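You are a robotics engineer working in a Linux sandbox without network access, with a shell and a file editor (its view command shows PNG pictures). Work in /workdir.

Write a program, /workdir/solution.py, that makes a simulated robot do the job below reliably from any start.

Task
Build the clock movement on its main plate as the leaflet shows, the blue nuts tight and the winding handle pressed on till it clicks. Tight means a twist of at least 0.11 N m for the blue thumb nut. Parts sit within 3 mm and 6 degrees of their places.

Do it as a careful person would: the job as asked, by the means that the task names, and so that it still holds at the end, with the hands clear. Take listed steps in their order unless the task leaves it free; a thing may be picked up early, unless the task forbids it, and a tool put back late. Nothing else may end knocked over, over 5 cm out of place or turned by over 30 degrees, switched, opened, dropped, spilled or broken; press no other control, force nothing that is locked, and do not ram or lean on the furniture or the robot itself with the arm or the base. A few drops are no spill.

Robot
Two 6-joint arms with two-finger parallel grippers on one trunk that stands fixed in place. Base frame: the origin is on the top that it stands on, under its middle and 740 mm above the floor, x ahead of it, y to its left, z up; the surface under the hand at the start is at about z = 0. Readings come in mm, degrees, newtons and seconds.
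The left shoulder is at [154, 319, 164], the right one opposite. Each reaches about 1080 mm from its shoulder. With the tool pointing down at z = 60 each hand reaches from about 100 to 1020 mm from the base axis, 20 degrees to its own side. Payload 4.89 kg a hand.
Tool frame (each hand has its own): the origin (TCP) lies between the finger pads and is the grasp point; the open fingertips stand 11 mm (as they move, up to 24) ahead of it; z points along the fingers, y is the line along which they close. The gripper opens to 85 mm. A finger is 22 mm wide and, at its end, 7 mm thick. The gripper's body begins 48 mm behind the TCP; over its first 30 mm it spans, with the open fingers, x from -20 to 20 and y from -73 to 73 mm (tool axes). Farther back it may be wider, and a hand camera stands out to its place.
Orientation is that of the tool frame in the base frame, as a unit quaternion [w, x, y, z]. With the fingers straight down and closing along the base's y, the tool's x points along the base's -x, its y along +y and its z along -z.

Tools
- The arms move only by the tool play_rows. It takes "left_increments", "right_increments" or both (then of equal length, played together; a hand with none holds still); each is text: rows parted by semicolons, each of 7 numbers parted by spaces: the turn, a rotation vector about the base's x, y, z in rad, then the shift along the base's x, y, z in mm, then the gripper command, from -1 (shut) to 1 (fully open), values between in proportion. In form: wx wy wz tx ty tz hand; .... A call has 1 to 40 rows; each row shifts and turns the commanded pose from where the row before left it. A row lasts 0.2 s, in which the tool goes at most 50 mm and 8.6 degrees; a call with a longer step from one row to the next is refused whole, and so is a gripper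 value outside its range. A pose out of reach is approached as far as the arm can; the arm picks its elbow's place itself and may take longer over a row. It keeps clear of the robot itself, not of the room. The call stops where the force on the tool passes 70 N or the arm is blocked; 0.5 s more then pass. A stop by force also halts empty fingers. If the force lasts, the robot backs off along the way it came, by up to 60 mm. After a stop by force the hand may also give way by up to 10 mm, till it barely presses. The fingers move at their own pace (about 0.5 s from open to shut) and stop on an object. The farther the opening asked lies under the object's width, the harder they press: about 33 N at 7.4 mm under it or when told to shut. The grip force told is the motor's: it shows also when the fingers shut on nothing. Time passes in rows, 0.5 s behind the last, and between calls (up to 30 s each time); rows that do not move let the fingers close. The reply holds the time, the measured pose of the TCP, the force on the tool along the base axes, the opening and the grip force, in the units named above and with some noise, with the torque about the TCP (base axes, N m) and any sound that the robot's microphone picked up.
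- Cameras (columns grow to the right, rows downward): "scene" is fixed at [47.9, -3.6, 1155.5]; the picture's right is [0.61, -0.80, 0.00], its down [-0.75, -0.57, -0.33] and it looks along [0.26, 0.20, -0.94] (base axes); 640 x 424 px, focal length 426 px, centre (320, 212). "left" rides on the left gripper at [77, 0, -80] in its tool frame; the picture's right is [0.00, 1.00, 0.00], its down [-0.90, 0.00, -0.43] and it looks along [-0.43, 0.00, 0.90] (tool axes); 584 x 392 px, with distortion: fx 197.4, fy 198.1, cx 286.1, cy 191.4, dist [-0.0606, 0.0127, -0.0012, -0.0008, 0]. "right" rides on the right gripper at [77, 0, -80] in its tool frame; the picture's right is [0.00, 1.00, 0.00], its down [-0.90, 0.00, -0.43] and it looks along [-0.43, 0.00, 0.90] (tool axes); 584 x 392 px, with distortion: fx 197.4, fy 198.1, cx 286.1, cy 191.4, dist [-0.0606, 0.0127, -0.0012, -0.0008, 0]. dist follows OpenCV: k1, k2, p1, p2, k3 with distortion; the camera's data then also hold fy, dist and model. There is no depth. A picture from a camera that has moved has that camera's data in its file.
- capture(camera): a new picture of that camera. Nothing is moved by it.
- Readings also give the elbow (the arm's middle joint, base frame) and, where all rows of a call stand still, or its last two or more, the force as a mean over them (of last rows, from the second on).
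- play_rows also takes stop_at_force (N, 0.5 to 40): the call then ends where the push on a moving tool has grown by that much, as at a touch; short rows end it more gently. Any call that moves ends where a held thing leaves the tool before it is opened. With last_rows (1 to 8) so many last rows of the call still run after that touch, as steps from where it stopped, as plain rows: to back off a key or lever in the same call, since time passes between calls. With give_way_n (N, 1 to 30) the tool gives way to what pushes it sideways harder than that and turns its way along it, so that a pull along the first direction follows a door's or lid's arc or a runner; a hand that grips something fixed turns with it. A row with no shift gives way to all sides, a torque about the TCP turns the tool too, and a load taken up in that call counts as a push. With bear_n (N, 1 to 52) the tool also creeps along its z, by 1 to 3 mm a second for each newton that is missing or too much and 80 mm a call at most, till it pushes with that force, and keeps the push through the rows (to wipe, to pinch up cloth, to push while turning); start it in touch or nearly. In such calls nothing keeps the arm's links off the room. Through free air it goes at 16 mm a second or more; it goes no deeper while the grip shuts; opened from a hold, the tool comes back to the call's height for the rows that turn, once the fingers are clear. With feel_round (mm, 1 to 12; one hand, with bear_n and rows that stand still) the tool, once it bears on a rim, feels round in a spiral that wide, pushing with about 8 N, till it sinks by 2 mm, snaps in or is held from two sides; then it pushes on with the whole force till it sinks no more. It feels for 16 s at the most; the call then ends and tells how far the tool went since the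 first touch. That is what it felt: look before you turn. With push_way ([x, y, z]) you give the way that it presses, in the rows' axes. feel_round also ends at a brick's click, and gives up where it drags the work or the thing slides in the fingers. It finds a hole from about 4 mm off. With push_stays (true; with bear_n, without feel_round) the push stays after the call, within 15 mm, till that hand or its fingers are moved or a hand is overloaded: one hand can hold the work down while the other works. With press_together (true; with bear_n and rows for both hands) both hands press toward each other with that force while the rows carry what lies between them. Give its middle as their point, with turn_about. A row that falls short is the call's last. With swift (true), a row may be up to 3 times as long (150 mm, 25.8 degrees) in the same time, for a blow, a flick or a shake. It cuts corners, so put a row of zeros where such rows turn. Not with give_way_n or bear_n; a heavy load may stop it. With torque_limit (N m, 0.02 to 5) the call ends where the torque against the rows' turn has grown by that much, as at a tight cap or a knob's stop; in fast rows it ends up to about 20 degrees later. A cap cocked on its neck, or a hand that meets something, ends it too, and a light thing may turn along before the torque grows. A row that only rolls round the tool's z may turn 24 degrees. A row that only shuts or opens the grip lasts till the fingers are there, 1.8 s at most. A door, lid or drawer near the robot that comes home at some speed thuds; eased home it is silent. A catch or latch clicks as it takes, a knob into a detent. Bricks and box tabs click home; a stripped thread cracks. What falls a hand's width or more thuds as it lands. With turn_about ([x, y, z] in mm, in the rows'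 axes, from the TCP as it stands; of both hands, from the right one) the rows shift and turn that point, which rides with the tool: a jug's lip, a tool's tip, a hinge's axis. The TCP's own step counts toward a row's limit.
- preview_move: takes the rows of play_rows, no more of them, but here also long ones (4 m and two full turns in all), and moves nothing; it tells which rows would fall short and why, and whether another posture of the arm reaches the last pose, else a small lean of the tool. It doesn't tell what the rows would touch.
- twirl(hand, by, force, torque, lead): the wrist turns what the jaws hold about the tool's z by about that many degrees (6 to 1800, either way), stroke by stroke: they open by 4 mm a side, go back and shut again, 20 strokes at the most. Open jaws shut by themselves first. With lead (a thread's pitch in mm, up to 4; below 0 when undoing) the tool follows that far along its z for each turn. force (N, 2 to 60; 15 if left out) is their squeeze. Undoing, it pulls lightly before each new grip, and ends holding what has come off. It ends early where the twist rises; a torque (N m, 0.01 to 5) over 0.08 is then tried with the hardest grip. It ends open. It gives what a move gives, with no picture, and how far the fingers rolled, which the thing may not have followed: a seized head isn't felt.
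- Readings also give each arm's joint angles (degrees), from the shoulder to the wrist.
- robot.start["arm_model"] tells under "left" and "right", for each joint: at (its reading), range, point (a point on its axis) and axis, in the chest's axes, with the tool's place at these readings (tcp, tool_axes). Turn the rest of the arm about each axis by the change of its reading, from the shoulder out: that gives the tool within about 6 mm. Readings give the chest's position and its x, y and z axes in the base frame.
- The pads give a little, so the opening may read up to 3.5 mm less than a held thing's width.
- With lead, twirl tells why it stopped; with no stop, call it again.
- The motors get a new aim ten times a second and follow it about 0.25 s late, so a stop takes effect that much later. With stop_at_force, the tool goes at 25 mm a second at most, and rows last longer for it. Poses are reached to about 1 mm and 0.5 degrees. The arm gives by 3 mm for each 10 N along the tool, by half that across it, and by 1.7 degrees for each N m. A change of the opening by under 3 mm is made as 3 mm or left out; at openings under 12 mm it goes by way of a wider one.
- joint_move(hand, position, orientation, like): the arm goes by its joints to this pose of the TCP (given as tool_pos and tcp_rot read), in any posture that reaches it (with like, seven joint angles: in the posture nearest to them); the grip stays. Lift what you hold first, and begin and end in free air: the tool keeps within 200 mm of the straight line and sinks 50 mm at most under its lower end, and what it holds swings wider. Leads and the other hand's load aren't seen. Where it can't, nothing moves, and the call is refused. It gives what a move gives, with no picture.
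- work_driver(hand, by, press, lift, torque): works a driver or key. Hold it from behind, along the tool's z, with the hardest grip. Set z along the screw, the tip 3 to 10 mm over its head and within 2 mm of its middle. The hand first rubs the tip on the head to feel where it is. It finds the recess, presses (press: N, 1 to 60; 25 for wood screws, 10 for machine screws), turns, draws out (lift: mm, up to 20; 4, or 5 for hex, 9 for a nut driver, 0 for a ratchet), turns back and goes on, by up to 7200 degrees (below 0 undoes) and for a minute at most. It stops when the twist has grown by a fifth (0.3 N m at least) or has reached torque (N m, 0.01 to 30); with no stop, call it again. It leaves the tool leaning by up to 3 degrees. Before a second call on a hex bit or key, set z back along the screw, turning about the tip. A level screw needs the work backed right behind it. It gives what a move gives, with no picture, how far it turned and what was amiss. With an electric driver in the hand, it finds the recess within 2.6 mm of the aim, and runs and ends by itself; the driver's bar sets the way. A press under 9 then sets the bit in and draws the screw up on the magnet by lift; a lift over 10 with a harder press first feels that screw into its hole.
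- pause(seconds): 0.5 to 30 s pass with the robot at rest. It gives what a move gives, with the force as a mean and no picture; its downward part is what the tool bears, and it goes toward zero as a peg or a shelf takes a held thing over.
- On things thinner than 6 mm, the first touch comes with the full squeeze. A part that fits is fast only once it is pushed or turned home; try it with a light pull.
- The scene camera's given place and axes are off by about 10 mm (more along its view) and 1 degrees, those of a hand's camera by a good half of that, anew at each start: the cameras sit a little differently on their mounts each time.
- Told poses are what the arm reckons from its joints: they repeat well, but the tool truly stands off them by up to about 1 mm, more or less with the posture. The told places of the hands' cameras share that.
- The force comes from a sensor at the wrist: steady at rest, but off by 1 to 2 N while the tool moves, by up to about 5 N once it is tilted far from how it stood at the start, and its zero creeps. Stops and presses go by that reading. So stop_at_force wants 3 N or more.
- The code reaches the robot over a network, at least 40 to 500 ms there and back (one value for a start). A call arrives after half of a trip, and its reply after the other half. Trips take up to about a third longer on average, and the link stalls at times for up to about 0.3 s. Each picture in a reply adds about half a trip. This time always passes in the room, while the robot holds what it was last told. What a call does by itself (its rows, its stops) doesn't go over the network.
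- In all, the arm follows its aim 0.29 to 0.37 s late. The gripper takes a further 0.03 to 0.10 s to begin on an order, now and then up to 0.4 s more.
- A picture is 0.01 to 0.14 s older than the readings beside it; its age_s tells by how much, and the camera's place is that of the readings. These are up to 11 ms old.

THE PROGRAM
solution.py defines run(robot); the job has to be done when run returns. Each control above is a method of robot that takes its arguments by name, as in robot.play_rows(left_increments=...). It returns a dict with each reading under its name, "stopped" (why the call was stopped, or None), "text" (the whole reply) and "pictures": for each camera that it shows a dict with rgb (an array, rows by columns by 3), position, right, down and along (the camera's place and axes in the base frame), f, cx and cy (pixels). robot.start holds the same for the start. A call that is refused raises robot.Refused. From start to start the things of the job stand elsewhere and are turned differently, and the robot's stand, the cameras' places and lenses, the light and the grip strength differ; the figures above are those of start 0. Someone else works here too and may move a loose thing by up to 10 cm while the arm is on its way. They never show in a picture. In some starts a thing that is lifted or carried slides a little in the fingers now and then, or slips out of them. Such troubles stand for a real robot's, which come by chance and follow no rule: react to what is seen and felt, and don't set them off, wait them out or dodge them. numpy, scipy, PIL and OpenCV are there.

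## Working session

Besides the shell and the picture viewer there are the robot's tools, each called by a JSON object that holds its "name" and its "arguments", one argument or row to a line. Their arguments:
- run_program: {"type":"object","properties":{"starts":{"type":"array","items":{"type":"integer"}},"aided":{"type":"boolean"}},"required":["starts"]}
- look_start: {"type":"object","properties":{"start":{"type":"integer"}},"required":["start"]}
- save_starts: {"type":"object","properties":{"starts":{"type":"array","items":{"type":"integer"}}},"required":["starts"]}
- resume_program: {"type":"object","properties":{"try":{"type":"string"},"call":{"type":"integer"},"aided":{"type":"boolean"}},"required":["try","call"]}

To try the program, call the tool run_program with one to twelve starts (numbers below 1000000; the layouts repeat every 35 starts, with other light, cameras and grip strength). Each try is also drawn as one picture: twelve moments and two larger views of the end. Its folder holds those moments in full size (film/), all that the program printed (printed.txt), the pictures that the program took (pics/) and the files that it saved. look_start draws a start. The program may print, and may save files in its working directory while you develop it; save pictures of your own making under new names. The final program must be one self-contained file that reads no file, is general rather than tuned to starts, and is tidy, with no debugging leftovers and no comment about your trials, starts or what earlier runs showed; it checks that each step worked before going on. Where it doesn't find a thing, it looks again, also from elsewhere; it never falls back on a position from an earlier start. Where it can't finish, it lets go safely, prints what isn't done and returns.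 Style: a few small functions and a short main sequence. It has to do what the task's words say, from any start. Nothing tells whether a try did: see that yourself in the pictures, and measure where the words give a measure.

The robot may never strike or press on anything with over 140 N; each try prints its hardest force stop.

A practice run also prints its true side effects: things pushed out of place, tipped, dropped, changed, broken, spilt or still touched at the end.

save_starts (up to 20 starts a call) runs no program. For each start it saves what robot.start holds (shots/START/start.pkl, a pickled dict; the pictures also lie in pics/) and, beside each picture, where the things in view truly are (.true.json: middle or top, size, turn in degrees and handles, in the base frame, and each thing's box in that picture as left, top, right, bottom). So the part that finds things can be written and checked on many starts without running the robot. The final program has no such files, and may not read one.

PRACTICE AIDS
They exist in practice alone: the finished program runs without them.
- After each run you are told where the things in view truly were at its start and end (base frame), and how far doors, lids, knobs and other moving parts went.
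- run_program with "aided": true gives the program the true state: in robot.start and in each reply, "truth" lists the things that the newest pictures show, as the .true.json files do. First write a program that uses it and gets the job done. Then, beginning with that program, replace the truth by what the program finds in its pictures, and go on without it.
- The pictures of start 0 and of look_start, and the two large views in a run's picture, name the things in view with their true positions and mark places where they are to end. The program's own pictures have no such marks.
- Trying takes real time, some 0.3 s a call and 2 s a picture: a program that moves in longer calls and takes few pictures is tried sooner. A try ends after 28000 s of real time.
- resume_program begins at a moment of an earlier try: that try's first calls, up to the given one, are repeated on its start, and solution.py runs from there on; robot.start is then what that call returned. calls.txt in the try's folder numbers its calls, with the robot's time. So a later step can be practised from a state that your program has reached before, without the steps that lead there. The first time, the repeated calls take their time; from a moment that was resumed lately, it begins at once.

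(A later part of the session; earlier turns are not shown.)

{"name": "run_program", "arguments": {
  "starts": [16,17,18,19,20,21,22,23,24,25],
  "aided": true
}}

```text
start 16: the program ran to its end; ended at 211 s after 130 calls; force stops 0; side effects: none; picture: runs/019_start16/film.png
truly, at the start (base frame, mm): mainspring barrel middle [210.0, 256.0, 29.0], turned -180.0 degrees; centre wheel middle [189.0, 151.0, 22.0], turned 101.0 degrees; third wheel middle [151.0, -28.0, 16.0], turned -94.0 degrees; fourth wheel middle [481.0, 350.0, 21.0], turned -176.0 degrees; escape wheel middle [391.0, 361.0, 21.0], turned -43.0 degrees; pallet fork middle [485.0, 278.0, 21.0], turned 104.0 degrees; balance wheel middle [418.0, 286.0, 29.0], turned -149.0 degrees; ratchet wheel middle [242.0, 362.0, 6.0], turned -97.0 degrees; barrel bridge middle [325.0, -190.0, 20.0], turned -80.0 degrees; train bridge middle [166.0, -242.0, 20.0], turned -79.0 degrees; brass pillar middle [224.0, -89.0, 28.0], turned -128.0 degrees; brass pillar middle [434.0, 118.0, 30.0], turned 139.0 degrees; brass pillar middle [144.0, 118.0, 6.0], turned 90.0 degrees; brass pillar middle [416.0, -8.0, 30.0], turned 81.0 degrees; blue thumb nut middle [24.0, 201.0, 7.0], turned 23.0 degrees; blue thumb nut middle [103.0, -55.0, 7.0], turned -49.0 degrees
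truly, at the end (base frame, mm): mainspring barrel middle [210.0, 256.0, 29.0], turned -180.0 degrees; centre wheel middle [189.0, 151.0, 22.0], turned 101.0 degrees; third wheel middle [151.0, -28.0, 16.0], turned -94.0 degrees; fourth wheel middle [481.0, 350.0, 21.0], turned -176.0 degrees; escape wheel middle [391.0, 361.0, 21.0], turned -43.0 degrees; pallet fork middle [485.0, 278.0, 21.0], turned 104.0 degrees; balance wheel middle [418.0, 286.0, 29.0], turned -149.0 degrees; barrel bridge middle [325.0, -190.0, 20.0], turned -80.0 degrees; train bridge middle [166.0, -242.0, 20.0], turned -79.0 degrees; brass pillar middle [224.0, -89.0, 28.0], turned -128.0 degrees; brass pillar middle [434.0, 118.0, 30.0], turned 139.0 degrees; brass pillar middle [144.0, 118.0, 6.0], turned 90.0 degrees; brass pillar middle [416.0, -8.0, 30.0], turned 81.0 degrees; blue thumb nut middle [24.0, 201.0, 7.0], turned 23.0 degrees; blue thumb nut middle [103.0, -55.0, 7.0], turned -49.0 degrees; blue thumb nut middle [129.0, 52.0, 7.0], turned 174.0 degrees
[([241.1, 20.9, -1.2], 0.65, 7), ([243.5, 18.8, -3.5], 0.48, 7)] 16 194

start 17: the program ran to its end; ended at 213 s after 121 calls; force stops 0; side effects: none; picture: runs/019_start17/film.png
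truly, at the start (base frame, mm): mainspring barrel middle [94.0, 211.0, 21.0], turned 40.0 degrees; centre wheel middle [235.0, 139.0, 29.0], turned -123.0 degrees; third wheel middle [335.0, 209.0, 29.0], turned 151.0 degrees; fourth wheel middle [168.0, -78.0, 21.0], turned 53.0 degrees; escape wheel middle [96.0, 101.0, 21.0], turned -129.0 degrees; pallet fork middle [459.0, 191.0, 29.0], turned 162.0 degrees; balance wheel middle [521.0, 233.0, 21.0], turned -17.0 degrees; ratchet wheel middle [497.0, 319.0, 6.0], turned 108.0 degrees; barrel bridge middle [369.0, -283.0, 20.0], turned -80.0 degrees; train bridge middle [210.0, -334.0, 20.0], turned -80.0 degrees; brass pillar middle [427.0, -39.0, 30.0], turned -177.0 degrees; brass pillar middle [389.0, -28.0, 10.0], turned 65.0 degrees; brass pillar middle [389.0, -78.0, 22.0], turned -122.0 degrees; brass pillar middle [517.0, -310.0, 22.0], turned -9.0 degrees; blue thumb nut middle [471.0, -98.0, 15.0], turned 8.0 degrees; blue thumb nut middle [203.0, 80.0, 9.0], turned 87.0 degrees
truly, at the end (base frame, mm): mainspring barrel middle [94.0, 211.0, 21.0], turned 40.0 degrees; centre wheel middle [235.0, 139.0, 29.0], turned -123.0 degrees; third wheel middle [335.0, 209.0, 29.0], turned 151.0 degrees; fourth wheel middle [168.0, -78.0, 21.0], turned 53.0 degrees; escape wheel middle [96.0, 101.0, 21.0], turned -129.0 degrees; ratchet wheel middle [497.0, 319.0, 6.0], turned 108.0 degrees; barrel bridge middle [369.0, -283.0, 20.0], turned -80.0 degrees; train bridge middle [210.0, -334.0, 20.0], turned -80.0 degrees; brass pillar middle [427.0, -39.0, 30.0], turned -177.0 degrees; brass pillar middle [389.0, -28.0, 10.0], turned 65.0 degrees; brass pillar middle [389.0, -78.0, 22.0], turned -122.0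 degrees; brass pillar middle [517.0, -310.0, 22.0], turned -9.0 degrees; blue thumb nut middle [471.0, -98.0, 15.0], turned 8.0 degrees; blue thumb nut middle [203.0, 80.0, 9.0], turned 87.0 degrees; blue thumb nut middle [221.0, -72.0, 13.0], turned 171.0 degrees; blue thumb nut middle [163.0, 30.0, 7.0], turned 115.0 degrees
[([291.7, -29.6, 0.5], 0.45, 7), ([292.1, -30.6, -1.2], 0.66, 7)] 16 191

start 18: the program ran to its end; ended at 176 s after 108 calls; force stops 0; side effects: none; picture: runs/019_start18/film.png
truly, at the start (base frame, mm): mainspring barrel middle [262.0, 403.0, 28.0], turned 167.0 degrees; centre wheel middle [264.0, 292.0, 29.0], turned 77.0 degrees; third wheel middle [136.0, 159.0, 21.0], turned 97.0 degrees; fourth wheel middle [355.0, 358.0, 29.0], turned -94.0 degrees; escape wheel middle [418.0, 407.0, 21.0], turned -143.0 degrees; pallet fork middle [413.0, 343.0, 29.0], turned -29.0 degrees; balance wheel middle [509.0, 375.0, 21.0], turned -111.0 degrees; barrel bridge middle [381.0, -201.0, 20.0], turned -90.0 degrees; train bridge middle [215.0, -222.0, 20.0], turned -90.0 degrees; brass pillar middle [255.0, 174.0, 28.0], turned -113.0 degrees; brass pillar middle [362.0, 146.0, 28.0], turned 164.0 degrees; brass pillar middle [436.0, -35.0, 30.0], turned 23.0 degrees; brass pillar middle [350.0, 192.0, 22.0], turned -6.0 degrees; blue thumb nut middle [525.0, 446.0, 7.0], turned -2.0 degrees; blue thumb nut middle [486.0, 159.0, 15.0], turned 97.0 degrees; blue thumb nut middle [448.0, 144.0, 15.0], turned -139.0 degrees
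truly, at the end (base frame, mm): mainspring barrel middle [262.0, 403.0, 28.0], turned 167.0 degrees; centre wheel middle [264.0, 292.0, 29.0], turned 77.0 degrees; third wheel middle [136.0, 159.0, 21.0], turned 97.0 degrees; fourth wheel middle [355.0, 358.0, 29.0], turned -94.0 degrees; escape wheel middle [418.0, 407.0, 21.0], turned -143.0 degrees; pallet fork middle [413.0, 343.0, 29.0], turned -29.0 degrees; balance wheel middle [509.0, 375.0, 21.0], turned -111.0 degrees; ratchet wheel middle [159.0, 294.0, 6.0], turned -23.0 degrees; barrel bridge middle [381.0, -201.0, 20.0], turned -90.0 degrees; brass pillar middle [255.0, 174.0, 28.0], turned -113.0 degrees; brass pillar middle [362.0, 146.0, 28.0], turned 164.0 degrees; brass pillar middle [436.0, -35.0, 30.0], turned 23.0 degrees; brass pillar middle [350.0, 192.0, 22.0], turned -6.0 degrees; blue thumb nut middle [525.0, 446.0, 7.0], turned -2.0 degrees; blue thumb nut middle [486.0, 159.0, 15.0], turned 97.0 degrees; blue thumb nut middle [448.0, 144.0, 15.0], turned -139.0 degrees
[([291.5, 69.6, -0.6], 0.69, 7), ([292.2, 69.8, -1.2], 0.65, 7)] 17 162

start 19: the program ran to its end; ended at 204 s after 112 calls; force stops 0; side effects: none; picture: runs/019_start19/film.png
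truly, at the start (base frame, mm): mainspring barrel middle [346.0, 241.0, 29.0], turned 26.0 degrees; centre wheel middle [28.0, 241.0, 21.0], turned 138.0 degrees; third wheel middle [299.0, 47.0, 21.0], turned 19.0 degrees; fourth wheel middle [14.0, 103.0, 21.0], turned 123.0 degrees; escape wheel middle [481.0, 308.0, 21.0], turned -161.0 degrees; pallet fork middle [444.0, 147.0, 29.0], turned -88.0 degrees; balance wheel middle [82.0, -47.0, 21.0], turned -168.0 degrees; ratchet wheel middle [185.0, 192.0, 14.0], turned -79.0 degrees; barrel bridge middle [385.0, -298.0, 20.0], turned -79.0 degrees; train bridge middle [226.0, -350.0, 20.0], turned -79.0 degrees; brass pillar middle [461.0, 26.0, 22.0], turned 1.0 degrees; brass pillar middle [309.0, -68.0, 28.0], turned -22.0 degrees; brass pillar middle [324.0, -34.0, 22.0], turned 42.0 degrees; brass pillar middle [411.0, 9.0, 30.0], turned -175.0 degrees; blue thumb nut middle [116.0, -120.0, 7.0], turned -152.0 degrees; blue thumb nut middle [334.0, -191.0, 9.0], turned -93.0 degrees
truly, at the end (base frame, mm): mainspring barrel middle [346.0, 241.0, 29.0], turned 26.0 degrees; centre wheel middle [28.0, 241.0, 21.0], turned 138.0 degrees; third wheel middle [299.0, 47.0, 21.0], turned 19.0 degrees; fourth wheel middle [14.0, 103.0, 21.0], turned 123.0 degrees; escape wheel middle [481.0, 308.0, 21.0], turned -161.0 degrees; pallet fork middle [444.0, 147.0, 29.0], turned -88.0 degrees; balance wheel middle [82.0, -47.0, 21.0], turned -168.0 degrees; ratchet wheel middle [185.0, 192.0, 14.0], turned -79.0 degrees; barrel bridge middle [385.0, -298.0, 20.0], turned -79.0 degrees; train bridge middle [226.0, -350.0, 20.0], turned -79.0 degrees; brass pillar middle [461.0, 26.0, 22.0], turned 1.0 degrees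; brass pillar middle [309.0, -68.0, 28.0], turned -22.0 degrees; brass pillar middle [324.0, -34.0, 22.0], turned 42.0 degrees; brass pillar middle [411.0, 9.0, 30.0], turned -175.0 degrees; blue thumb nut middle [116.0, -120.0, 7.0], turned -152.0 degrees; blue thumb nut middle [334.0, -191.0, 9.0], turned -93.0 degrees
[([241.5, -79.9, -1.1], 0.7, 7), ([242.3, -80.4, -0.6], 0.63, 7)] 16 185

start 20: the program ran to its end; ended at 228 s after 121 calls; force stops 0; side effects: none; picture: runs/019_start20/film.png
truly, at the start (base frame, mm): mainspring barrel middle [96.0, 132.0, 21.0], turned 124.0 degrees; centre wheel middle [286.0, 234.0, 29.0], turned -160.0 degrees; third wheel middle [466.0, 281.0, 29.0], turned -3.0 degrees; fourth wheel middle [311.0, 308.0, 21.0], turned 47.0 degrees; escape wheel middle [477.0, 181.0, 29.0], turned -25.0 degrees; pallet fork middle [303.0, 85.0, 21.0], turned 45.0 degrees; balance wheel middle [374.0, 308.0, 21.0], turned -73.0 degrees; ratchet wheel middle [170.0, 97.0, 6.0], turned 53.0 degrees; barrel bridge middle [454.0, -259.0, 20.0], turned -88.0 degrees; train bridge middle [289.0, -287.0, 20.0], turned -88.0 degrees; brass pillar middle [412.0, 94.0, 22.0], turned 91.0 degrees; brass pillar middle [503.0, 94.0, 6.0], turned 178.0 degrees; brass pillar middle [343.0, -134.0, 28.0], turned 141.0 degrees; brass pillar middle [389.0, 72.0, 10.0], turned 115.0 degrees; blue thumb nut middle [376.0, -98.0, 7.0], turned 2.0 degrees; blue thumb nut middle [422.0, -74.0, 15.0], turned 91.0 degrees
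truly, at the end (base frame, mm): mainspring barrel middle [96.0, 132.0, 21.0], turned 124.0 degrees; centre wheel middle [286.0, 234.0, 29.0], turned -160.0 degrees; third wheel middle [466.0, 281.0, 29.0], turned -3.0 degrees; fourth wheel middle [311.0, 308.0, 21.0], turned 47.0 degrees; escape wheel middle [477.0, 181.0, 29.0], turned -25.0 degrees; pallet fork middle [303.0, 85.0, 21.0], turned 45.0 degrees; balance wheel middle [374.0, 308.0, 21.0], turned -73.0 degrees; ratchet wheel middle [170.0, 97.0, 6.0], turned 53.0 degrees; barrel bridge middle [454.0, -259.0, 20.0], turned -88.0 degrees; train bridge middle [289.0, -287.0, 20.0], turned -88.0 degrees; brass pillar middle [412.0, 94.0, 22.0], turned 91.0 degrees; brass pillar middle [503.0, 94.0, 6.0], turned 178.0 degrees; brass pillar middle [343.0, -134.0, 28.0], turned 141.0 degrees; brass pillar middle [389.0, 72.0, 10.0], turned 115.0 degrees; blue thumb nut middle [376.0, -98.0, 7.0], turned 2.0 degrees; blue thumb nut middle [422.0, -74.0, 15.0], turned 91.0 degrees
[([292.5, -29.7, -1.3], 0.7, 7), ([291.1, -30.4, -1.1], 0.64, 7)] 17 197

start 21: the program ran to its end; ended at 236 s after 130 calls; force stops 0; side effects: none; picture: runs/019_start21/film.png
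truly, at the start (base frame, mm): mainspring barrel middle [114.0, 102.0, 21.0], turned 172.0 degrees; centre wheel middle [377.0, 156.0, 29.0], turned 21.0 degrees; third wheel middle [151.0, 312.0, 21.0], turned -180.0 degrees; fourth wheel middle [484.0, 320.0, 14.0], turned -40.0 degrees; escape wheel middle [439.0, 212.0, 29.0], turned -94.0 degrees; pallet fork middle [137.0, 229.0, 21.0], turned -97.0 degrees; balance wheel middle [209.0, 33.0, 12.0], turned -8.0 degrees; ratchet wheel middle [305.0, 253.0, 14.0], turned -16.0 degrees; barrel bridge middle [400.0, -277.0, 20.0], turned -94.0 degrees; train bridge middle [233.0, -286.0, 20.0], turned -94.0 degrees; brass pillar middle [460.0, -146.0, 30.0], turned 70.0 degrees; brass pillar middle [499.0, -252.0, 22.0], turned 46.0 degrees; brass pillar middle [429.0, -125.0, 30.0], turned 15.0 degrees; brass pillar middle [478.0, -3.0, 30.0], turned -10.0 degrees; blue thumb nut middle [500.0, -129.0, 15.0], turned 31.0 degrees; blue thumb nut middle [276.0, 93.0, 9.0], turned -179.0 degrees
truly, at the end (base frame, mm): mainspring barrel middle [114.0, 102.0, 21.0], turned 172.0 degrees; centre wheel middle [377.0, 156.0, 29.0], turned 21.0 degrees; third wheel middle [151.0, 312.0, 21.0], turned -180.0 degrees; fourth wheel middle [484.0, 320.0, 14.0], turned -40.0 degrees; escape wheel middle [439.0, 212.0, 29.0], turned -94.0 degrees; pallet fork middle [137.0, 229.0, 21.0], turned -97.0 degrees; balance wheel middle [209.0, 33.0, 12.0], turned -8.0 degrees; ratchet wheel middle [305.0, 253.0, 14.0], turned -16.0 degrees; barrel bridge middle [400.0, -277.0, 20.0], turned -94.0 degrees; train bridge middle [233.0, -286.0, 20.0], turned -94.0 degrees; brass pillar middle [460.0, -146.0, 30.0], turned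 70.0 degrees; brass pillar middle [499.0, -252.0, 22.0], turned 46.0 degrees; brass pillar middle [429.0, -125.0, 30.0], turned 15.0 degrees; brass pillar middle [478.0, -3.0, 30.0], turned -10.0 degrees; blue thumb nut middle [500.0, -129.0, 15.0], turned 31.0 degrees; blue thumb nut middle [276.0, 93.0, 9.0], turned -179.0 degrees
[([291.2, -29.9, -1.0], 0.63, 7), ([292.7, -29.6, -0.8], 0.43, 7)] 16 209

start 22: the program ran to its end; ended at 190 s after 108 calls; force stops 0; side effects: none; picture: runs/019_start22/film.png
truly, at the start (base frame, mm): mainspring barrel middle [95.0, -6.0, 21.0], turned -81.0 degrees; centre wheel middle [13.0, 293.0, 21.0], turned 157.0 degrees; third wheel middle [244.0, 143.0, 19.0], turned -124.0 degrees; fourth wheel middle [-5.0, 124.0, 21.0], turned -9.0 degrees; escape wheel middle [312.0, 190.0, 29.0], turned 134.0 degrees; pallet fork middle [107.0, 115.0, 21.0], turned 83.0 degrees; balance wheel middle [208.0, 285.0, 29.0], turned 46.0 degrees; ratchet wheel middle [441.0, 225.0, 14.0], turned -72.0 degrees; barrel bridge middle [366.0, -198.0, 20.0], turned -76.0 degrees; train bridge middle [211.0, -260.0, 20.0], turned -76.0 degrees; brass pillar middle [424.0, 72.0, 30.0], turned -179.0 degrees; brass pillar middle [105.0, -87.0, 22.0], turned -42.0 degrees; brass pillar middle [338.0, -48.0, 22.0], turned 28.0 degrees; brass pillar middle [216.0, -90.0, 28.0], turned -173.0 degrees; blue thumb nut middle [293.0, 144.0, 7.0], turned 82.0 degrees; blue thumb nut middle [459.0, 49.0, 7.0], turned 19.0 degrees
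truly, at the end (base frame, mm): mainspring barrel middle [95.0, -6.0, 21.0], turned -81.0 degrees; centre wheel middle [13.0, 293.0, 21.0], turned 157.0 degrees; third wheel middle [244.0, 143.0, 19.0], turned -124.0 degrees; fourth wheel middle [-5.0, 124.0, 21.0], turned -9.0 degrees; escape wheel middle [312.0, 190.0, 29.0], turned 134.0 degrees; pallet fork middle [107.0, 115.0, 21.0], turned 83.0 degrees; balance wheel middle [208.0, 285.0, 29.0], turned 46.0 degrees; ratchet wheel middle [441.0, 225.0, 14.0], turned -72.0 degrees; barrel bridge middle [366.0, -198.0, 20.0], turned -76.0 degrees; train bridge middle [211.0, -260.0, 20.0], turned -76.0 degrees; brass pillar middle [424.0, 72.0, 30.0], turned -179.0 degrees; brass pillar middle [105.0, -87.0, 22.0], turned -42.0 degrees; brass pillar middle [338.0, -48.0, 22.0], turned 28.0 degrees; brass pillar middle [216.0, -90.0, 28.0], turned -173.0 degrees; blue thumb nut middle [293.0, 144.0, 7.0], turned 82.0 degrees; blue thumb nut middle [459.0, 49.0, 7.0], turned 19.0 degrees
[([241.2, 20.1, -0.8], 0.64, 7), ([242.2, 19.4, -1.1], 0.64, 7)] 16 175

start 23: the program ran to its end; ended at 216 s after 108 calls; force stops 0; side effects: none; picture: runs/019_start23/film.png
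truly, at the start (base frame, mm): mainspring barrel middle [115.0, -29.0, 21.0], turned -101.0 degrees; centre wheel middle [272.0, 99.0, 21.0], turned -68.0 degrees; third wheel middle [95.0, 227.0, 21.0], turned -48.0 degrees; fourth wheel middle [351.0, 200.0, 29.0], turned 12.0 degrees; escape wheel middle [326.0, 318.0, 21.0], turned -38.0 degrees; pallet fork middle [447.0, 127.0, 29.0], turned -35.0 degrees; balance wheel middle [225.0, 160.0, 29.0], turned 34.0 degrees; ratchet wheel middle [523.0, 302.0, 6.0], turned 29.0 degrees; barrel bridge middle [362.0, -271.0, 20.0], turned -91.0 degrees; train bridge middle [196.0, -290.0, 20.0], turned -91.0 degrees; brass pillar middle [375.0, -1.0, 22.0], turned -133.0 degrees; brass pillar middle [400.0, -110.0, 30.0], turned 113.0 degrees; brass pillar middle [349.0, 91.0, 22.0], turned -101.0 degrees; brass pillar middle [509.0, 38.0, 22.0], turned -151.0 degrees; blue thumb nut middle [439.0, -103.0, 15.0], turned -16.0 degrees; blue thumb nut middle [180.0, -45.0, 7.0], turned 156.0 degrees
truly, at the end (base frame, mm): mainspring barrel middle [115.0, -29.0, 21.0], turned -101.0 degrees; centre wheel middle [272.0, 99.0, 21.0], turned -68.0 degrees; third wheel middle [95.0, 227.0, 21.0], turned -48.0 degrees; fourth wheel middle [351.0, 200.0, 29.0], turned 12.0 degrees; escape wheel middle [326.0, 318.0, 21.0], turned -38.0 degrees; pallet fork middle [447.0, 127.0, 29.0], turned -35.0 degrees; balance wheel middle [225.0, 160.0, 29.0], turned 34.0 degrees; ratchet wheel middle [523.0, 302.0, 6.0], turned 29.0 degrees; barrel bridge middle [362.0, -271.0, 20.0], turned -91.0 degrees; train bridge middle [196.0, -290.0, 20.0], turned -91.0 degrees; brass pillar middle [375.0, -1.0, 22.0], turned -133.0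 degrees; brass pillar middle [349.0, 91.0, 22.0], turned -101.0 degrees; brass pillar middle [509.0, 38.0, 22.0], turned -151.0 degrees; blue thumb nut middle [180.0, -45.0, 7.0], turned 156.0 degrees; blue thumb nut middle [189.0, -6.0, 7.0], turned -12.0 degrees; blue thumb nut middle [233.0, -167.0, 7.0], turned 19.0 degrees
[([291.8, -29.5, -1.1], 0.65, 7), ([291.6, -30.6, -0.7], 0.7, 7)] 16 186

start 24: the program ran to its end; ended at 226 s after 121 calls; force stops 0; side effects: none; picture: runs/019_start24/film.png
truly, at the start (base frame, mm): mainspring barrel middle [257.0, 285.0, 29.0], turned 109.0 degrees; centre wheel middle [327.0, 143.0, 29.0], turned -19.0 degrees; third wheel middle [202.0, -16.0, 16.0], turned 91.0 degrees; fourth wheel middle [333.0, 306.0, 21.0], turned -173.0 degrees; escape wheel middle [527.0, 234.0, 21.0], turned -91.0 degrees; pallet fork middle [468.0, 266.0, 29.0], turned 42.0 degrees; balance wheel middle [156.0, 113.0, 21.0], turned -92.0 degrees; ratchet wheel middle [337.0, 230.0, 14.0], turned -12.0 degrees; barrel bridge middle [399.0, -296.0, 20.0], turned -93.0 degrees; train bridge middle [232.0, -308.0, 20.0], turned -93.0 degrees; brass pillar middle [189.0, -89.0, 22.0], turned -16.0 degrees; brass pillar middle [481.0, -85.0, 30.0], turned -45.0 degrees; brass pillar middle [363.0, -173.0, 22.0], turned 166.0 degrees; blue thumb nut middle [72.0, 213.0, 7.0], turned -128.0 degrees; blue thumb nut middle [385.0, -101.0, 9.0], turned -95.0 degrees; blue thumb nut middle [433.0, -182.0, 7.0], turned 122.0 degrees
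truly, at the end (base frame, mm): mainspring barrel middle [257.0, 285.0, 29.0], turned 109.0 degrees; centre wheel middle [327.0, 143.0, 29.0], turned -19.0 degrees; third wheel middle [202.0, -16.0, 16.0], turned 91.0 degrees; fourth wheel middle [333.0, 306.0, 21.0], turned -173.0 degrees; escape wheel middle [527.0, 234.0, 21.0], turned -91.0 degrees; pallet fork middle [468.0, 266.0, 29.0], turned 42.0 degrees; balance wheel middle [156.0, 113.0, 21.0], turned -92.0 degrees; ratchet wheel middle [337.0, 230.0, 14.0], turned -12.0 degrees; barrel bridge middle [399.0, -296.0, 20.0], turned -93.0 degrees; train bridge middle [232.0, -308.0, 20.0], turned -93.0 degrees; brass pillar middle [189.0, -89.0, 22.0], turned -16.0 degrees; brass pillar middle [481.0, -85.0, 30.0], turned -45.0 degrees; brass pillar middle [126.0, -60.0, 22.0], turned 147.0 degrees; brass pillar middle [363.0, -173.0, 22.0], turned 166.0 degrees; blue thumb nut middle [72.0, 213.0, 7.0], turned -128.0 degrees; blue thumb nut middle [385.0, -101.0, 9.0], turned -95.0 degrees
[([292.4, -30.2, -0.5], 0.66, 7), ([291.7, -29.6, -0.9], 0.68, 7)] 17 198

start 25: the program ran to its end; ended at 270 s after 136 calls; force stops 0; side effects: none; picture: runs/019_start25/film.png
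truly, at the start (base frame, mm): mainspring barrel middle [101.0, -47.0, 21.0], turned 8.0 degrees; third wheel middle [164.0, -209.0, 21.0], turned 178.0 degrees; fourth wheel middle [397.0, -151.0, 29.0], turned -130.0 degrees; escape wheel middle [349.0, -48.0, 29.0], turned 111.0 degrees; pallet fork middle [398.0, 14.0, 21.0], turned 14.0 degrees; balance wheel middle [273.0, -194.0, 16.0], turned 32.0 degrees; ratchet wheel middle [449.0, 18.0, 6.0], turned 73.0 degrees; barrel bridge middle [328.0, -556.0, 20.0], turned -75.0 degrees; train bridge middle [173.0, -621.0, 20.0], turned -75.0 degrees; brass pillar middle [497.0, -440.0, 30.0], turned -174.0 degrees; brass pillar middle [491.0, -400.0, 30.0], turned 145.0 degrees; brass pillar middle [521.0, -365.0, 16.0], turned 88.0 degrees; brass pillar middle [327.0, -436.0, 28.0], turned -13.0 degrees; blue thumb nut middle [438.0, -374.0, 15.0], turned 68.0 degrees; blue thumb nut middle [363.0, -328.0, 13.0], turned 156.0 degrees; blue thumb nut middle [472.0, -488.0, 7.0], turned 91.0 degrees
truly, at the end (base frame, mm): mainspring barrel middle [101.0, -47.0, 21.0], turned 8.0 degrees; centre wheel middle [199.0, -348.0, 18.0], turned 144.0 degrees; third wheel middle [164.0, -209.0, 21.0], turned 178.0 degrees; fourth wheel middle [397.0, -151.0, 29.0], turned -130.0 degrees; escape wheel middle [349.0, -48.0, 29.0], turned 111.0 degrees; pallet fork middle [398.0, 14.0, 21.0], turned 14.0 degrees; balance wheel middle [273.0, -194.0, 16.0], turned 32.0 degrees; ratchet wheel middle [449.0, 18.0, 6.0], turned 73.0 degrees; train bridge middle [173.0, -621.0, 20.0], turned -75.0 degrees; brass pillar middle [521.0, -365.0, 16.0], turned 88.0 degrees; brass pillar middle [327.0, -436.0, 28.0], turned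 -13.0 degrees; blue thumb nut middle [438.0, -374.0, 15.0], turned 68.0 degrees; blue thumb nut middle [363.0, -328.0, 13.0], turned 156.0 degrees; blue thumb nut middle [181.0, -267.0, 7.0], turned -166.0 degrees; winding handle middle [210.0, -407.0, 5.0], turned -15.0 degrees; pillar board middle [448.0, -330.0, 11.0], turned -90.0 degrees
[([291.6, -329.4, -0.3], 0.66, 7), ([292.0, -331.0, -4.7], 0.41, 7)] 28 239
```

{"name": "run_program", "arguments": {
  "starts": [26,27,28,29,30,31,32,33,34],
  "aided": true
}}

```text
start 26: the program ran to its end; ended at 219 s after 121 calls; force stops 0; side effects: none; picture: runs/020_start26/film.png
truly, at the start (base frame, mm): mainspring barrel middle [156.0, 255.0, 21.0], turned -109.0 degrees; centre wheel middle [164.0, 45.0, 21.0], turned 180.0 degrees; third wheel middle [369.0, 315.0, 16.0], turned 153.0 degrees; fourth wheel middle [463.0, 143.0, 29.0], turned 174.0 degrees; escape wheel middle [421.0, 213.0, 29.0], turned 119.0 degrees; pallet fork middle [533.0, 279.0, 21.0], turned -68.0 degrees; balance wheel middle [402.0, 158.0, 29.0], turned -90.0 degrees; ratchet wheel middle [450.0, 301.0, 11.0], turned -34.0 degrees; barrel bridge middle [437.0, -248.0, 20.0], turned -90.0 degrees; train bridge middle [271.0, -270.0, 20.0], turned -90.0 degrees; brass pillar middle [378.0, 29.0, 22.0], turned -4.0 degrees; brass pillar middle [390.0, -130.0, 22.0], turned -107.0 degrees; brass pillar middle [461.0, 62.0, 30.0], turned -113.0 degrees; brass pillar middle [161.0, -49.0, 22.0], turned 21.0 degrees; blue thumb nut middle [496.0, 28.0, 15.0], turned -173.0 degrees; blue thumb nut middle [481.0, -32.0, 15.0], turned -162.0 degrees
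truly, at the end (base frame, mm): mainspring barrel middle [156.0, 255.0, 21.0], turned -109.0 degrees; centre wheel middle [164.0, 45.0, 21.0], turned 180.0 degrees; third wheel middle [369.0, 315.0, 16.0], turned 153.0 degrees; fourth wheel middle [463.0, 143.0, 29.0], turned 174.0 degrees; escape wheel middle [421.0, 213.0, 29.0], turned 119.0 degrees; pallet fork middle [533.0, 279.0, 21.0], turned -68.0 degrees; balance wheel middle [402.0, 158.0, 29.0], turned -90.0 degrees; ratchet wheel middle [450.0, 301.0, 11.0], turned -34.0 degrees; barrel bridge middle [437.0, -248.0, 20.0], turned -90.0 degrees; train bridge middle [271.0, -270.0, 20.0], turned -90.0 degrees; brass pillar middle [378.0, 29.0, 22.0], turned -4.0 degrees; brass pillar middle [390.0, -130.0, 22.0], turned -107.0 degrees; brass pillar middle [461.0, 62.0, 30.0], turned -113.0 degrees; brass pillar middle [161.0, -49.0, 22.0], turned 21.0 degrees; blue thumb nut middle [496.0, 28.0, 15.0], turned -173.0 degrees; blue thumb nut middle [481.0, -32.0, 15.0], turned -162.0 degrees
[([292.6, -30.1, -0.8], 0.65, 7), ([290.8, -31.0, -2.9], 0.4, 7)] 16 175

start 27: the program ran to its end; ended at 236 s after 123 calls; force stops 0; side effects: none; picture: runs/020_start27/film.png
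truly, at the start (base frame, mm): mainspring barrel middle [109.0, 253.0, 21.0], turned -5.0 degrees; centre wheel middle [129.0, 57.0, 21.0], turned -18.0 degrees; third wheel middle [385.0, 272.0, 29.0], turned 129.0 degrees; fourth wheel middle [258.0, 258.0, 29.0], turned 148.0 degrees; escape wheel middle [272.0, 202.0, 21.0], turned -125.0 degrees; pallet fork middle [276.0, 313.0, 29.0], turned 85.0 degrees; balance wheel middle [483.0, 248.0, 29.0], turned -40.0 degrees; ratchet wheel middle [280.0, 376.0, 14.0], turned -67.0 degrees; barrel bridge middle [418.0, -180.0, 20.0], turned -99.0 degrees; train bridge middle [250.0, -177.0, 20.0], turned -99.0 degrees; brass pillar middle [359.0, 206.0, 11.0], turned -150.0 degrees; brass pillar middle [150.0, 167.0, 22.0], turned -145.0 degrees; brass pillar middle [478.0, 170.0, 30.0], turned 7.0 degrees; brass pillar middle [535.0, -169.0, 22.0], turned 88.0 degrees; blue thumb nut middle [508.0, -44.0, 9.0], turned 149.0 degrees; blue thumb nut middle [534.0, 422.0, 7.0], turned -112.0 degrees
truly, at the end (base frame, mm): mainspring barrel middle [109.0, 253.0, 21.0], turned -5.0 degrees; centre wheel middle [129.0, 57.0, 21.0], turned -18.0 degrees; third wheel middle [385.0, 272.0, 29.0], turned 129.0 degrees; fourth wheel middle [258.0, 258.0, 29.0], turned 148.0 degrees; escape wheel middle [272.0, 202.0, 21.0], turned -125.0 degrees; pallet fork middle [276.0, 313.0, 29.0], turned 85.0 degrees; balance wheel middle [483.0, 248.0, 29.0], turned -40.0 degrees; ratchet wheel middle [280.0, 376.0, 14.0], turned -67.0 degrees; barrel bridge middle [418.0, -180.0, 20.0], turned -99.0 degrees; train bridge middle [250.0, -177.0, 20.0], turned -99.0 degrees; brass pillar middle [359.0, 206.0, 11.0], turned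 -150.0 degrees; brass pillar middle [150.0, 167.0, 22.0], turned -145.0 degrees; brass pillar middle [478.0, 170.0, 30.0], turned 7.0 degrees; brass pillar middle [535.0, -169.0, 22.0], turned 88.0 degrees; blue thumb nut middle [508.0, -44.0, 9.0], turned 149.0 degrees; blue thumb nut middle [534.0, 422.0, 7.0], turned -112.0 degrees
[([292.1, 70.0, -0.6], 0.62, 7), ([291.8, 69.8, -0.7], 0.63, 7)] 16 191

start 28: the program ran to its end; ended at 212 s after 108 calls; force stops 0; side effects: none; picture: runs/020_start28/film.png
truly, at the start (base frame, mm): mainspring barrel middle [320.0, 276.0, 29.0], turned 108.0 degrees; centre wheel middle [215.0, 60.0, 21.0], turned -59.0 degrees; third wheel middle [355.0, 176.0, 29.0], turned -81.0 degrees; fourth wheel middle [523.0, 303.0, 21.0], turned -24.0 degrees; escape wheel middle [342.0, 100.0, 21.0], turned 2.0 degrees; pallet fork middle [449.0, 313.0, 21.0], turned -11.0 degrees; balance wheel middle [259.0, 199.0, 29.0], turned -112.0 degrees; ratchet wheel middle [442.0, 162.0, 14.0], turned -150.0 degrees; barrel bridge middle [362.0, -287.0, 20.0], turned -95.0 degrees; train bridge middle [195.0, -293.0, 20.0], turned -95.0 degrees; brass pillar middle [480.0, -152.0, 30.0], turned -132.0 degrees; brass pillar middle [165.0, 104.0, 22.0], turned 84.0 degrees; brass pillar middle [484.0, 92.0, 22.0], turned 93.0 degrees; brass pillar middle [432.0, 13.0, 30.0], turned 100.0 degrees; blue thumb nut middle [209.0, -71.0, 7.0], turned -172.0 degrees; blue thumb nut middle [106.0, 186.0, 7.0], turned -125.0 degrees
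truly, at the end (base frame, mm): mainspring barrel middle [320.0, 276.0, 29.0], turned 108.0 degrees; centre wheel middle [215.0, 60.0, 21.0], turned -59.0 degrees; third wheel middle [355.0, 176.0, 29.0], turned -81.0 degrees; fourth wheel middle [523.0, 303.0, 21.0], turned -24.0 degrees; escape wheel middle [342.0, 100.0, 21.0], turned 2.0 degrees; pallet fork middle [449.0, 313.0, 21.0], turned -11.0 degrees; balance wheel middle [259.0, 199.0, 29.0], turned -112.0 degrees; ratchet wheel middle [442.0, 162.0, 14.0], turned -150.0 degrees; barrel bridge middle [362.0, -287.0, 20.0], turned -95.0 degrees; train bridge middle [195.0, -293.0, 20.0], turned -95.0 degrees; brass pillar middle [480.0, -152.0, 30.0], turned -132.0 degrees; brass pillar middle [165.0, 104.0, 22.0], turned 84.0 degrees; brass pillar middle [484.0, 92.0, 22.0], turned 93.0 degrees; brass pillar middle [432.0, 13.0, 30.0], turned 100.0 degrees; blue thumb nut middle [209.0, -71.0, 7.0], turned -172.0 degrees; blue thumb nut middle [106.0, 186.0, 7.0], turned -125.0 degrees
[([291.7, -29.7, -1.0], 0.7, 7), ([292.1, -30.0, -1.3], 0.69, 7)] 16 165

start 29: the program ran to its end; ended at 223 s after 126 calls; force stops 0; side effects: none; picture: runs/020_start29/film.png
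truly, at the start (base frame, mm): mainspring barrel middle [188.0, 204.0, 25.0], turned -49.0 degrees; centre wheel middle [494.0, 233.0, 29.0], turned -76.0 degrees; third wheel middle [294.0, 84.0, 19.0], turned 51.0 degrees; fourth wheel middle [348.0, 256.0, 29.0], turned -118.0 degrees; escape wheel middle [292.0, 169.0, 29.0], turned -116.0 degrees; pallet fork middle [246.0, 107.0, 12.0], turned -176.0 degrees; balance wheel middle [380.0, 184.0, 29.0], turned -107.0 degrees; ratchet wheel middle [515.0, 302.0, 6.0], turned -32.0 degrees; barrel bridge middle [440.0, -244.0, 20.0], turned -90.0 degrees; train bridge middle [274.0, -266.0, 20.0], turned -90.0 degrees; brass pillar middle [384.0, 15.0, 22.0], turned 91.0 degrees; brass pillar middle [426.0, 75.0, 30.0], turned 159.0 degrees; brass pillar middle [497.0, -106.0, 30.0], turned -37.0 degrees; brass pillar middle [304.0, -151.0, 22.0], turned 103.0 degrees; blue thumb nut middle [375.0, -38.0, 7.0], turned -177.0 degrees; blue thumb nut middle [119.0, -21.0, 7.0], turned -96.0 degrees
truly, at the end (base frame, mm): mainspring barrel middle [188.0, 204.0, 25.0], turned -49.0 degrees; centre wheel middle [494.0, 233.0, 29.0], turned -76.0 degrees; third wheel middle [294.0, 84.0, 19.0], turned 51.0 degrees; fourth wheel middle [348.0, 256.0, 29.0], turned -118.0 degrees; escape wheel middle [292.0, 169.0, 29.0], turned -116.0 degrees; pallet fork middle [246.0, 107.0, 12.0], turned -176.0 degrees; balance wheel middle [380.0, 184.0, 29.0], turned -107.0 degrees; ratchet wheel middle [515.0, 302.0, 6.0], turned -32.0 degrees; barrel bridge middle [440.0, -244.0, 20.0], turned -90.0 degrees; train bridge middle [274.0, -266.0, 20.0], turned -90.0 degrees; brass pillar middle [384.0, 15.0, 22.0], turned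 91.0 degrees; brass pillar middle [426.0, 75.0, 30.0], turned 159.0 degrees; brass pillar middle [497.0, -106.0, 30.0], turned -37.0 degrees; brass pillar middle [304.0, -151.0, 22.0], turned 103.0 degrees; blue thumb nut middle [119.0, -21.0, 7.0], turned -96.0 degrees; blue thumb nut middle [176.0, 63.0, 7.0], turned 173.0 degrees
[([291.6, -29.7, -1.0], 0.69, 7), ([292.3, -30.7, -0.8], 0.68, 7)] 16 182

start 30: the program ran to its end; ended at 216 s after 128 calls; force stops 0; side effects: none; picture: runs/020_start30/film.png
truly, at the start (base frame, mm): mainspring barrel middle [219.0, 315.0, 29.0], turned -176.0 degrees; centre wheel middle [107.0, 102.0, 21.0], turned 78.0 degrees; third wheel middle [27.0, 207.0, 21.0], turned 56.0 degrees; fourth wheel middle [356.0, 394.0, 29.0], turned -95.0 degrees; escape wheel middle [311.0, 247.0, 29.0], turned 127.0 degrees; pallet fork middle [465.0, 410.0, 21.0], turned 133.0 degrees; balance wheel middle [120.0, 188.0, 21.0], turned -114.0 degrees; ratchet wheel middle [441.0, 324.0, 14.0], turned -74.0 degrees; barrel bridge middle [358.0, -182.0, 20.0], turned -95.0 degrees; train bridge middle [191.0, -188.0, 20.0], turned -95.0 degrees; brass pillar middle [379.0, -34.0, 30.0], turned 51.0 degrees; brass pillar middle [419.0, 127.0, 30.0], turned 159.0 degrees; brass pillar middle [434.0, 16.0, 30.0], turned -21.0 degrees; brass pillar middle [339.0, 143.0, 10.0], turned -95.0 degrees; blue thumb nut middle [434.0, 187.0, 15.0], turned -161.0 degrees; blue thumb nut middle [226.0, -53.0, 9.0], turned -179.0 degrees
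truly, at the end (base frame, mm): mainspring barrel middle [219.0, 315.0, 29.0], turned -176.0 degrees; centre wheel middle [107.0, 102.0, 21.0], turned 78.0 degrees; third wheel middle [27.0, 207.0, 21.0], turned 56.0 degrees; pallet fork middle [465.0, 410.0, 21.0], turned 133.0 degrees; balance wheel middle [120.0, 188.0, 21.0], turned -114.0 degrees; ratchet wheel middle [441.0, 324.0, 14.0], turned -74.0 degrees; barrel bridge middle [358.0, -182.0, 20.0], turned -95.0 degrees; train bridge middle [191.0, -188.0, 20.0], turned -95.0 degrees; brass pillar middle [379.0, -34.0, 30.0], turned 51.0 degrees; brass pillar middle [434.0, 16.0, 30.0], turned -21.0 degrees; brass pillar middle [339.0, 143.0, 10.0], turned -95.0 degrees; blue thumb nut middle [226.0, -53.0, 9.0], turned -179.0 degrees; blue thumb nut middle [3.0, 144.0, 7.0], turned 171.0 degrees; blue thumb nut middle [53.0, 74.0, 7.0], turned 92.0 degrees; winding handle middle [153.0, -5.0, 5.0], turned -18.0 degrees; bridge board middle [274.0, -196.0, 9.0], turned -95.0 degrees
[([241.8, 69.6, 0.3], 0.34, 7), ([242.8, 70.5, -1.0], 0.61, 7)] 16 186

start 31: the program ran to its end; ended at 190 s after 115 calls; force stops 0; side effects: none; picture: runs/020_start31/film.png
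truly, at the start (base frame, mm): mainspring barrel middle [502.0, 371.0, 28.0], turned 124.0 degrees; centre wheel middle [108.0, 195.0, 21.0], turned 60.0 degrees; third wheel middle [346.0, 193.0, 21.0], turned -41.0 degrees; fourth wheel middle [437.0, 262.0, 29.0], turned -28.0 degrees; escape wheel middle [282.0, 180.0, 27.0], turned 11.0 degrees; pallet fork middle [496.0, 258.0, 21.0], turned 2.0 degrees; balance wheel middle [148.0, 284.0, 21.0], turned 119.0 degrees; ratchet wheel middle [286.0, 272.0, 14.0], turned -151.0 degrees; barrel bridge middle [424.0, -148.0, 20.0], turned -88.0 degrees; train bridge middle [259.0, -176.0, 20.0], turned -88.0 degrees; brass pillar middle [172.0, 212.0, 22.0], turned 165.0 degrees; brass pillar middle [373.0, 121.0, 22.0], turned 57.0 degrees; brass pillar middle [464.0, 71.0, 30.0], turned 150.0 degrees; brass pillar middle [170.0, 66.0, 22.0], turned 167.0 degrees; blue thumb nut middle [162.0, -29.0, 7.0], turned -146.0 degrees; blue thumb nut middle [184.0, 137.0, 7.0], turned 69.0 degrees
truly, at the end (base frame, mm): mainspring barrel middle [502.0, 371.0, 28.0], turned 124.0 degrees; centre wheel middle [108.0, 195.0, 21.0], turned 60.0 degrees; third wheel middle [346.0, 193.0, 21.0], turned -41.0 degrees; fourth wheel middle [437.0, 262.0, 29.0], turned -28.0 degrees; escape wheel middle [282.0, 180.0, 27.0], turned 11.0 degrees; pallet fork middle [496.0, 258.0, 21.0], turned 2.0 degrees; balance wheel middle [148.0, 284.0, 21.0], turned 119.0 degrees; ratchet wheel middle [286.0, 272.0, 14.0], turned -151.0 degrees; barrel bridge middle [424.0, -148.0, 20.0], turned -88.0 degrees; train bridge middle [259.0, -176.0, 20.0], turned -88.0 degrees; brass pillar middle [172.0, 212.0, 22.0], turned 165.0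 degrees; brass pillar middle [373.0, 121.0, 22.0], turned 57.0 degrees; brass pillar middle [464.0, 71.0, 30.0], turned 150.0 degrees; brass pillar middle [170.0, 66.0, 22.0], turned 167.0 degrees; blue thumb nut middle [162.0, -29.0, 7.0], turned -146.0 degrees; blue thumb nut middle [184.0, 137.0, 7.0], turned 69.0 degrees
[([292.0, 69.0, -0.4], 0.66, 7), ([291.5, 70.3, -1.1], 0.6, 7)] 16 159

start 32: the program ran to its end; ended at 228 s after 130 calls; force stops 0; side effects: none; picture: runs/020_start32/film.png
truly, at the start (base frame, mm): mainspring barrel middle [231.0, 278.0, 29.0], turned 167.0 degrees; centre wheel middle [92.0, 80.0, 21.0], turned -178.0 degrees; third wheel middle [333.0, 155.0, 29.0], turned 134.0 degrees; fourth wheel middle [146.0, 160.0, 21.0], turned -54.0 degrees; escape wheel middle [324.0, 251.0, 29.0], turned -106.0 degrees; pallet fork middle [315.0, 84.0, 27.0], turned -67.0 degrees; balance wheel middle [493.0, 125.0, 29.0], turned -177.0 degrees; ratchet wheel middle [500.0, 293.0, 14.0], turned 102.0 degrees; barrel bridge middle [446.0, -255.0, 20.0], turned -84.0 degrees; train bridge middle [283.0, -293.0, 20.0], turned -84.0 degrees; brass pillar middle [389.0, -100.0, 22.0], turned 154.0 degrees; brass pillar middle [429.0, 38.0, 30.0], turned 100.0 degrees; brass pillar middle [416.0, -134.0, 30.0], turned -90.0 degrees; brass pillar middle [191.0, -96.0, 6.0], turned -86.0 degrees; blue thumb nut middle [382.0, 82.0, 9.0], turned -98.0 degrees; blue thumb nut middle [378.0, 19.0, 9.0], turned -79.0 degrees
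truly, at the end (base frame, mm): mainspring barrel middle [231.0, 278.0, 29.0], turned 167.0 degrees; centre wheel middle [92.0, 80.0, 21.0], turned -178.0 degrees; fourth wheel middle [146.0, 160.0, 21.0], turned -54.0 degrees; pallet fork middle [315.0, 84.0, 27.0], turned -67.0 degrees; balance wheel middle [493.0, 125.0, 29.0], turned -177.0 degrees; ratchet wheel middle [500.0, 293.0, 14.0], turned 102.0 degrees; barrel bridge middle [446.0, -255.0, 20.0], turned -84.0 degrees; train bridge middle [283.0, -293.0, 20.0], turned -84.0 degrees; brass pillar middle [389.0, -100.0, 22.0], turned 154.0 degrees; brass pillar middle [429.0, 38.0, 30.0], turned 100.0 degrees; brass pillar middle [416.0, -134.0, 30.0], turned -90.0 degrees; brass pillar middle [191.0, -96.0, 6.0], turned -86.0 degrees; blue thumb nut middle [382.0, 82.0, 9.0], turned -98.0 degrees; blue thumb nut middle [378.0, 19.0, 9.0], turned -79.0 degrees; blue thumb nut middle [485.0, -25.0, 15.0], turned -70.0 degrees; blue thumb nut middle [479.0, 74.0, 15.0], turned 47.0 degrees
[([291.5, -30.3, -0.9], 0.66, 7), ([292.5, -29.6, -0.6], 0.65, 7)] 16 184

start 33: the program ran to its end; ended at 199 s after 121 calls; force stops 0; side effects: none; picture: runs/020_start33/film.png
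truly, at the start (base frame, mm): mainspring barrel middle [340.0, 126.0, 29.0], turned -66.0 degrees; centre wheel middle [99.0, 23.0, 21.0], turned 48.0 degrees; third wheel middle [274.0, -133.0, 27.0], turned 28.0 degrees; fourth wheel middle [299.0, 200.0, 29.0], turned -71.0 degrees; escape wheel middle [462.0, 206.0, 29.0], turned -7.0 degrees; pallet fork middle [226.0, 210.0, 29.0], turned -106.0 degrees; balance wheel middle [224.0, -26.0, 27.0], turned -78.0 degrees; ratchet wheel middle [525.0, 250.0, 6.0], turned 11.0 degrees; barrel bridge middle [447.0, -274.0, 20.0], turned -89.0 degrees; train bridge middle [282.0, -299.0, 20.0], turned -89.0 degrees; brass pillar middle [387.0, -74.0, 11.0], turned -84.0 degrees; brass pillar middle [507.0, 6.0, 22.0], turned 24.0 degrees; brass pillar middle [370.0, -162.0, 22.0], turned 13.0 degrees; brass pillar middle [377.0, -96.0, 20.0], turned 89.0 degrees; blue thumb nut middle [494.0, 47.0, 15.0], turned -149.0 degrees; blue thumb nut middle [511.0, -89.0, 7.0], turned -42.0 degrees
truly, at the end (base frame, mm): mainspring barrel middle [340.0, 126.0, 29.0], turned -66.0 degrees; centre wheel middle [99.0, 23.0, 21.0], turned 48.0 degrees; third wheel middle [274.0, -133.0, 27.0], turned 28.0 degrees; fourth wheel middle [299.0, 200.0, 29.0], turned -71.0 degrees; escape wheel middle [462.0, 206.0, 29.0], turned -7.0 degrees; pallet fork middle [226.0, 210.0, 29.0], turned -106.0 degrees; balance wheel middle [224.0, -26.0, 27.0], turned -78.0 degrees; ratchet wheel middle [525.0, 250.0, 6.0], turned 11.0 degrees; barrel bridge middle [447.0, -274.0, 20.0], turned -89.0 degrees; train bridge middle [282.0, -299.0, 20.0], turned -89.0 degrees; brass pillar middle [387.0, -74.0, 11.0], turned -84.0 degrees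; brass pillar middle [507.0, 6.0, 22.0], turned 24.0 degrees; brass pillar middle [370.0, -162.0, 22.0], turned 13.0 degrees; brass pillar middle [377.0, -96.0, 20.0], turned 89.0 degrees; blue thumb nut middle [494.0, 47.0, 15.0], turned -149.0 degrees; blue thumb nut middle [511.0, -89.0, 7.0], turned -42.0 degrees
[([292.0, -30.9, -1.1], 0.69, 7), ([293.1, -29.9, -0.5], 0.31, 7)] 16 159

start 34: the program ran to its end; ended at 164 s after 99 calls; force stops 0; side effects: none; picture: runs/020_start34/film.png
truly, at the start (base frame, mm): mainspring barrel middle [72.0, 202.0, 21.0], turned -31.0 degrees; centre wheel middle [140.0, -66.0, 21.0], turned 146.0 degrees; third wheel middle [284.0, 93.0, 21.0], turned -49.0 degrees; fourth wheel middle [403.0, 185.0, 29.0], turned 176.0 degrees; escape wheel middle [481.0, 127.0, 29.0], turned -70.0 degrees; pallet fork middle [129.0, 69.0, 21.0], turned -114.0 degrees; balance wheel middle [472.0, 238.0, 29.0], turned 171.0 degrees; ratchet wheel middle [534.0, 314.0, 6.0], turned 16.0 degrees; barrel bridge middle [382.0, -303.0, 20.0], turned -109.0 degrees; train bridge middle [218.0, -271.0, 20.0], turned -109.0 degrees; brass pillar middle [494.0, -214.0, 22.0], turned -2.0 degrees; brass pillar middle [407.0, -62.0, 30.0], turned 109.0 degrees; brass pillar middle [507.0, 21.0, 22.0], turned -135.0 degrees; brass pillar middle [436.0, -120.0, 30.0], turned 95.0 degrees; blue thumb nut middle [150.0, 223.0, 7.0], turned -44.0 degrees; blue thumb nut middle [158.0, 123.0, 7.0], turned -175.0 degrees
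truly, at the end (base frame, mm): mainspring barrel middle [72.0, 202.0, 21.0], turned -31.0 degrees; centre wheel middle [140.0, -66.0, 21.0], turned 146.0 degrees; third wheel middle [284.0, 93.0, 21.0], turned -49.0 degrees; fourth wheel middle [403.0, 185.0, 29.0], turned 176.0 degrees; escape wheel middle [481.0, 127.0, 29.0], turned -70.0 degrees; pallet fork middle [129.0, 69.0, 21.0], turned -114.0 degrees; balance wheel middle [472.0, 238.0, 29.0], turned 171.0 degrees; ratchet wheel middle [534.0, 314.0, 6.0], turned 16.0 degrees; barrel bridge middle [382.0, -303.0, 20.0], turned -109.0 degrees; train bridge middle [218.0, -271.0, 20.0], turned -109.0 degrees; brass pillar middle [494.0, -214.0, 22.0], turned -2.0 degrees; brass pillar middle [407.0, -62.0, 30.0], turned 109.0 degrees; brass pillar middle [507.0, 21.0, 22.0], turned -135.0 degrees; brass pillar middle [436.0, -120.0, 30.0], turned 95.0 degrees; blue thumb nut middle [150.0, 223.0, 7.0], turned -44.0 degrees; blue thumb nut middle [158.0, 123.0, 7.0], turned -175.0 degrees
[([291.3, -29.4, 0.5], 0.37, 7), ([292.3, -30.2, -1.0], 0.62, 7)] 16 134
```

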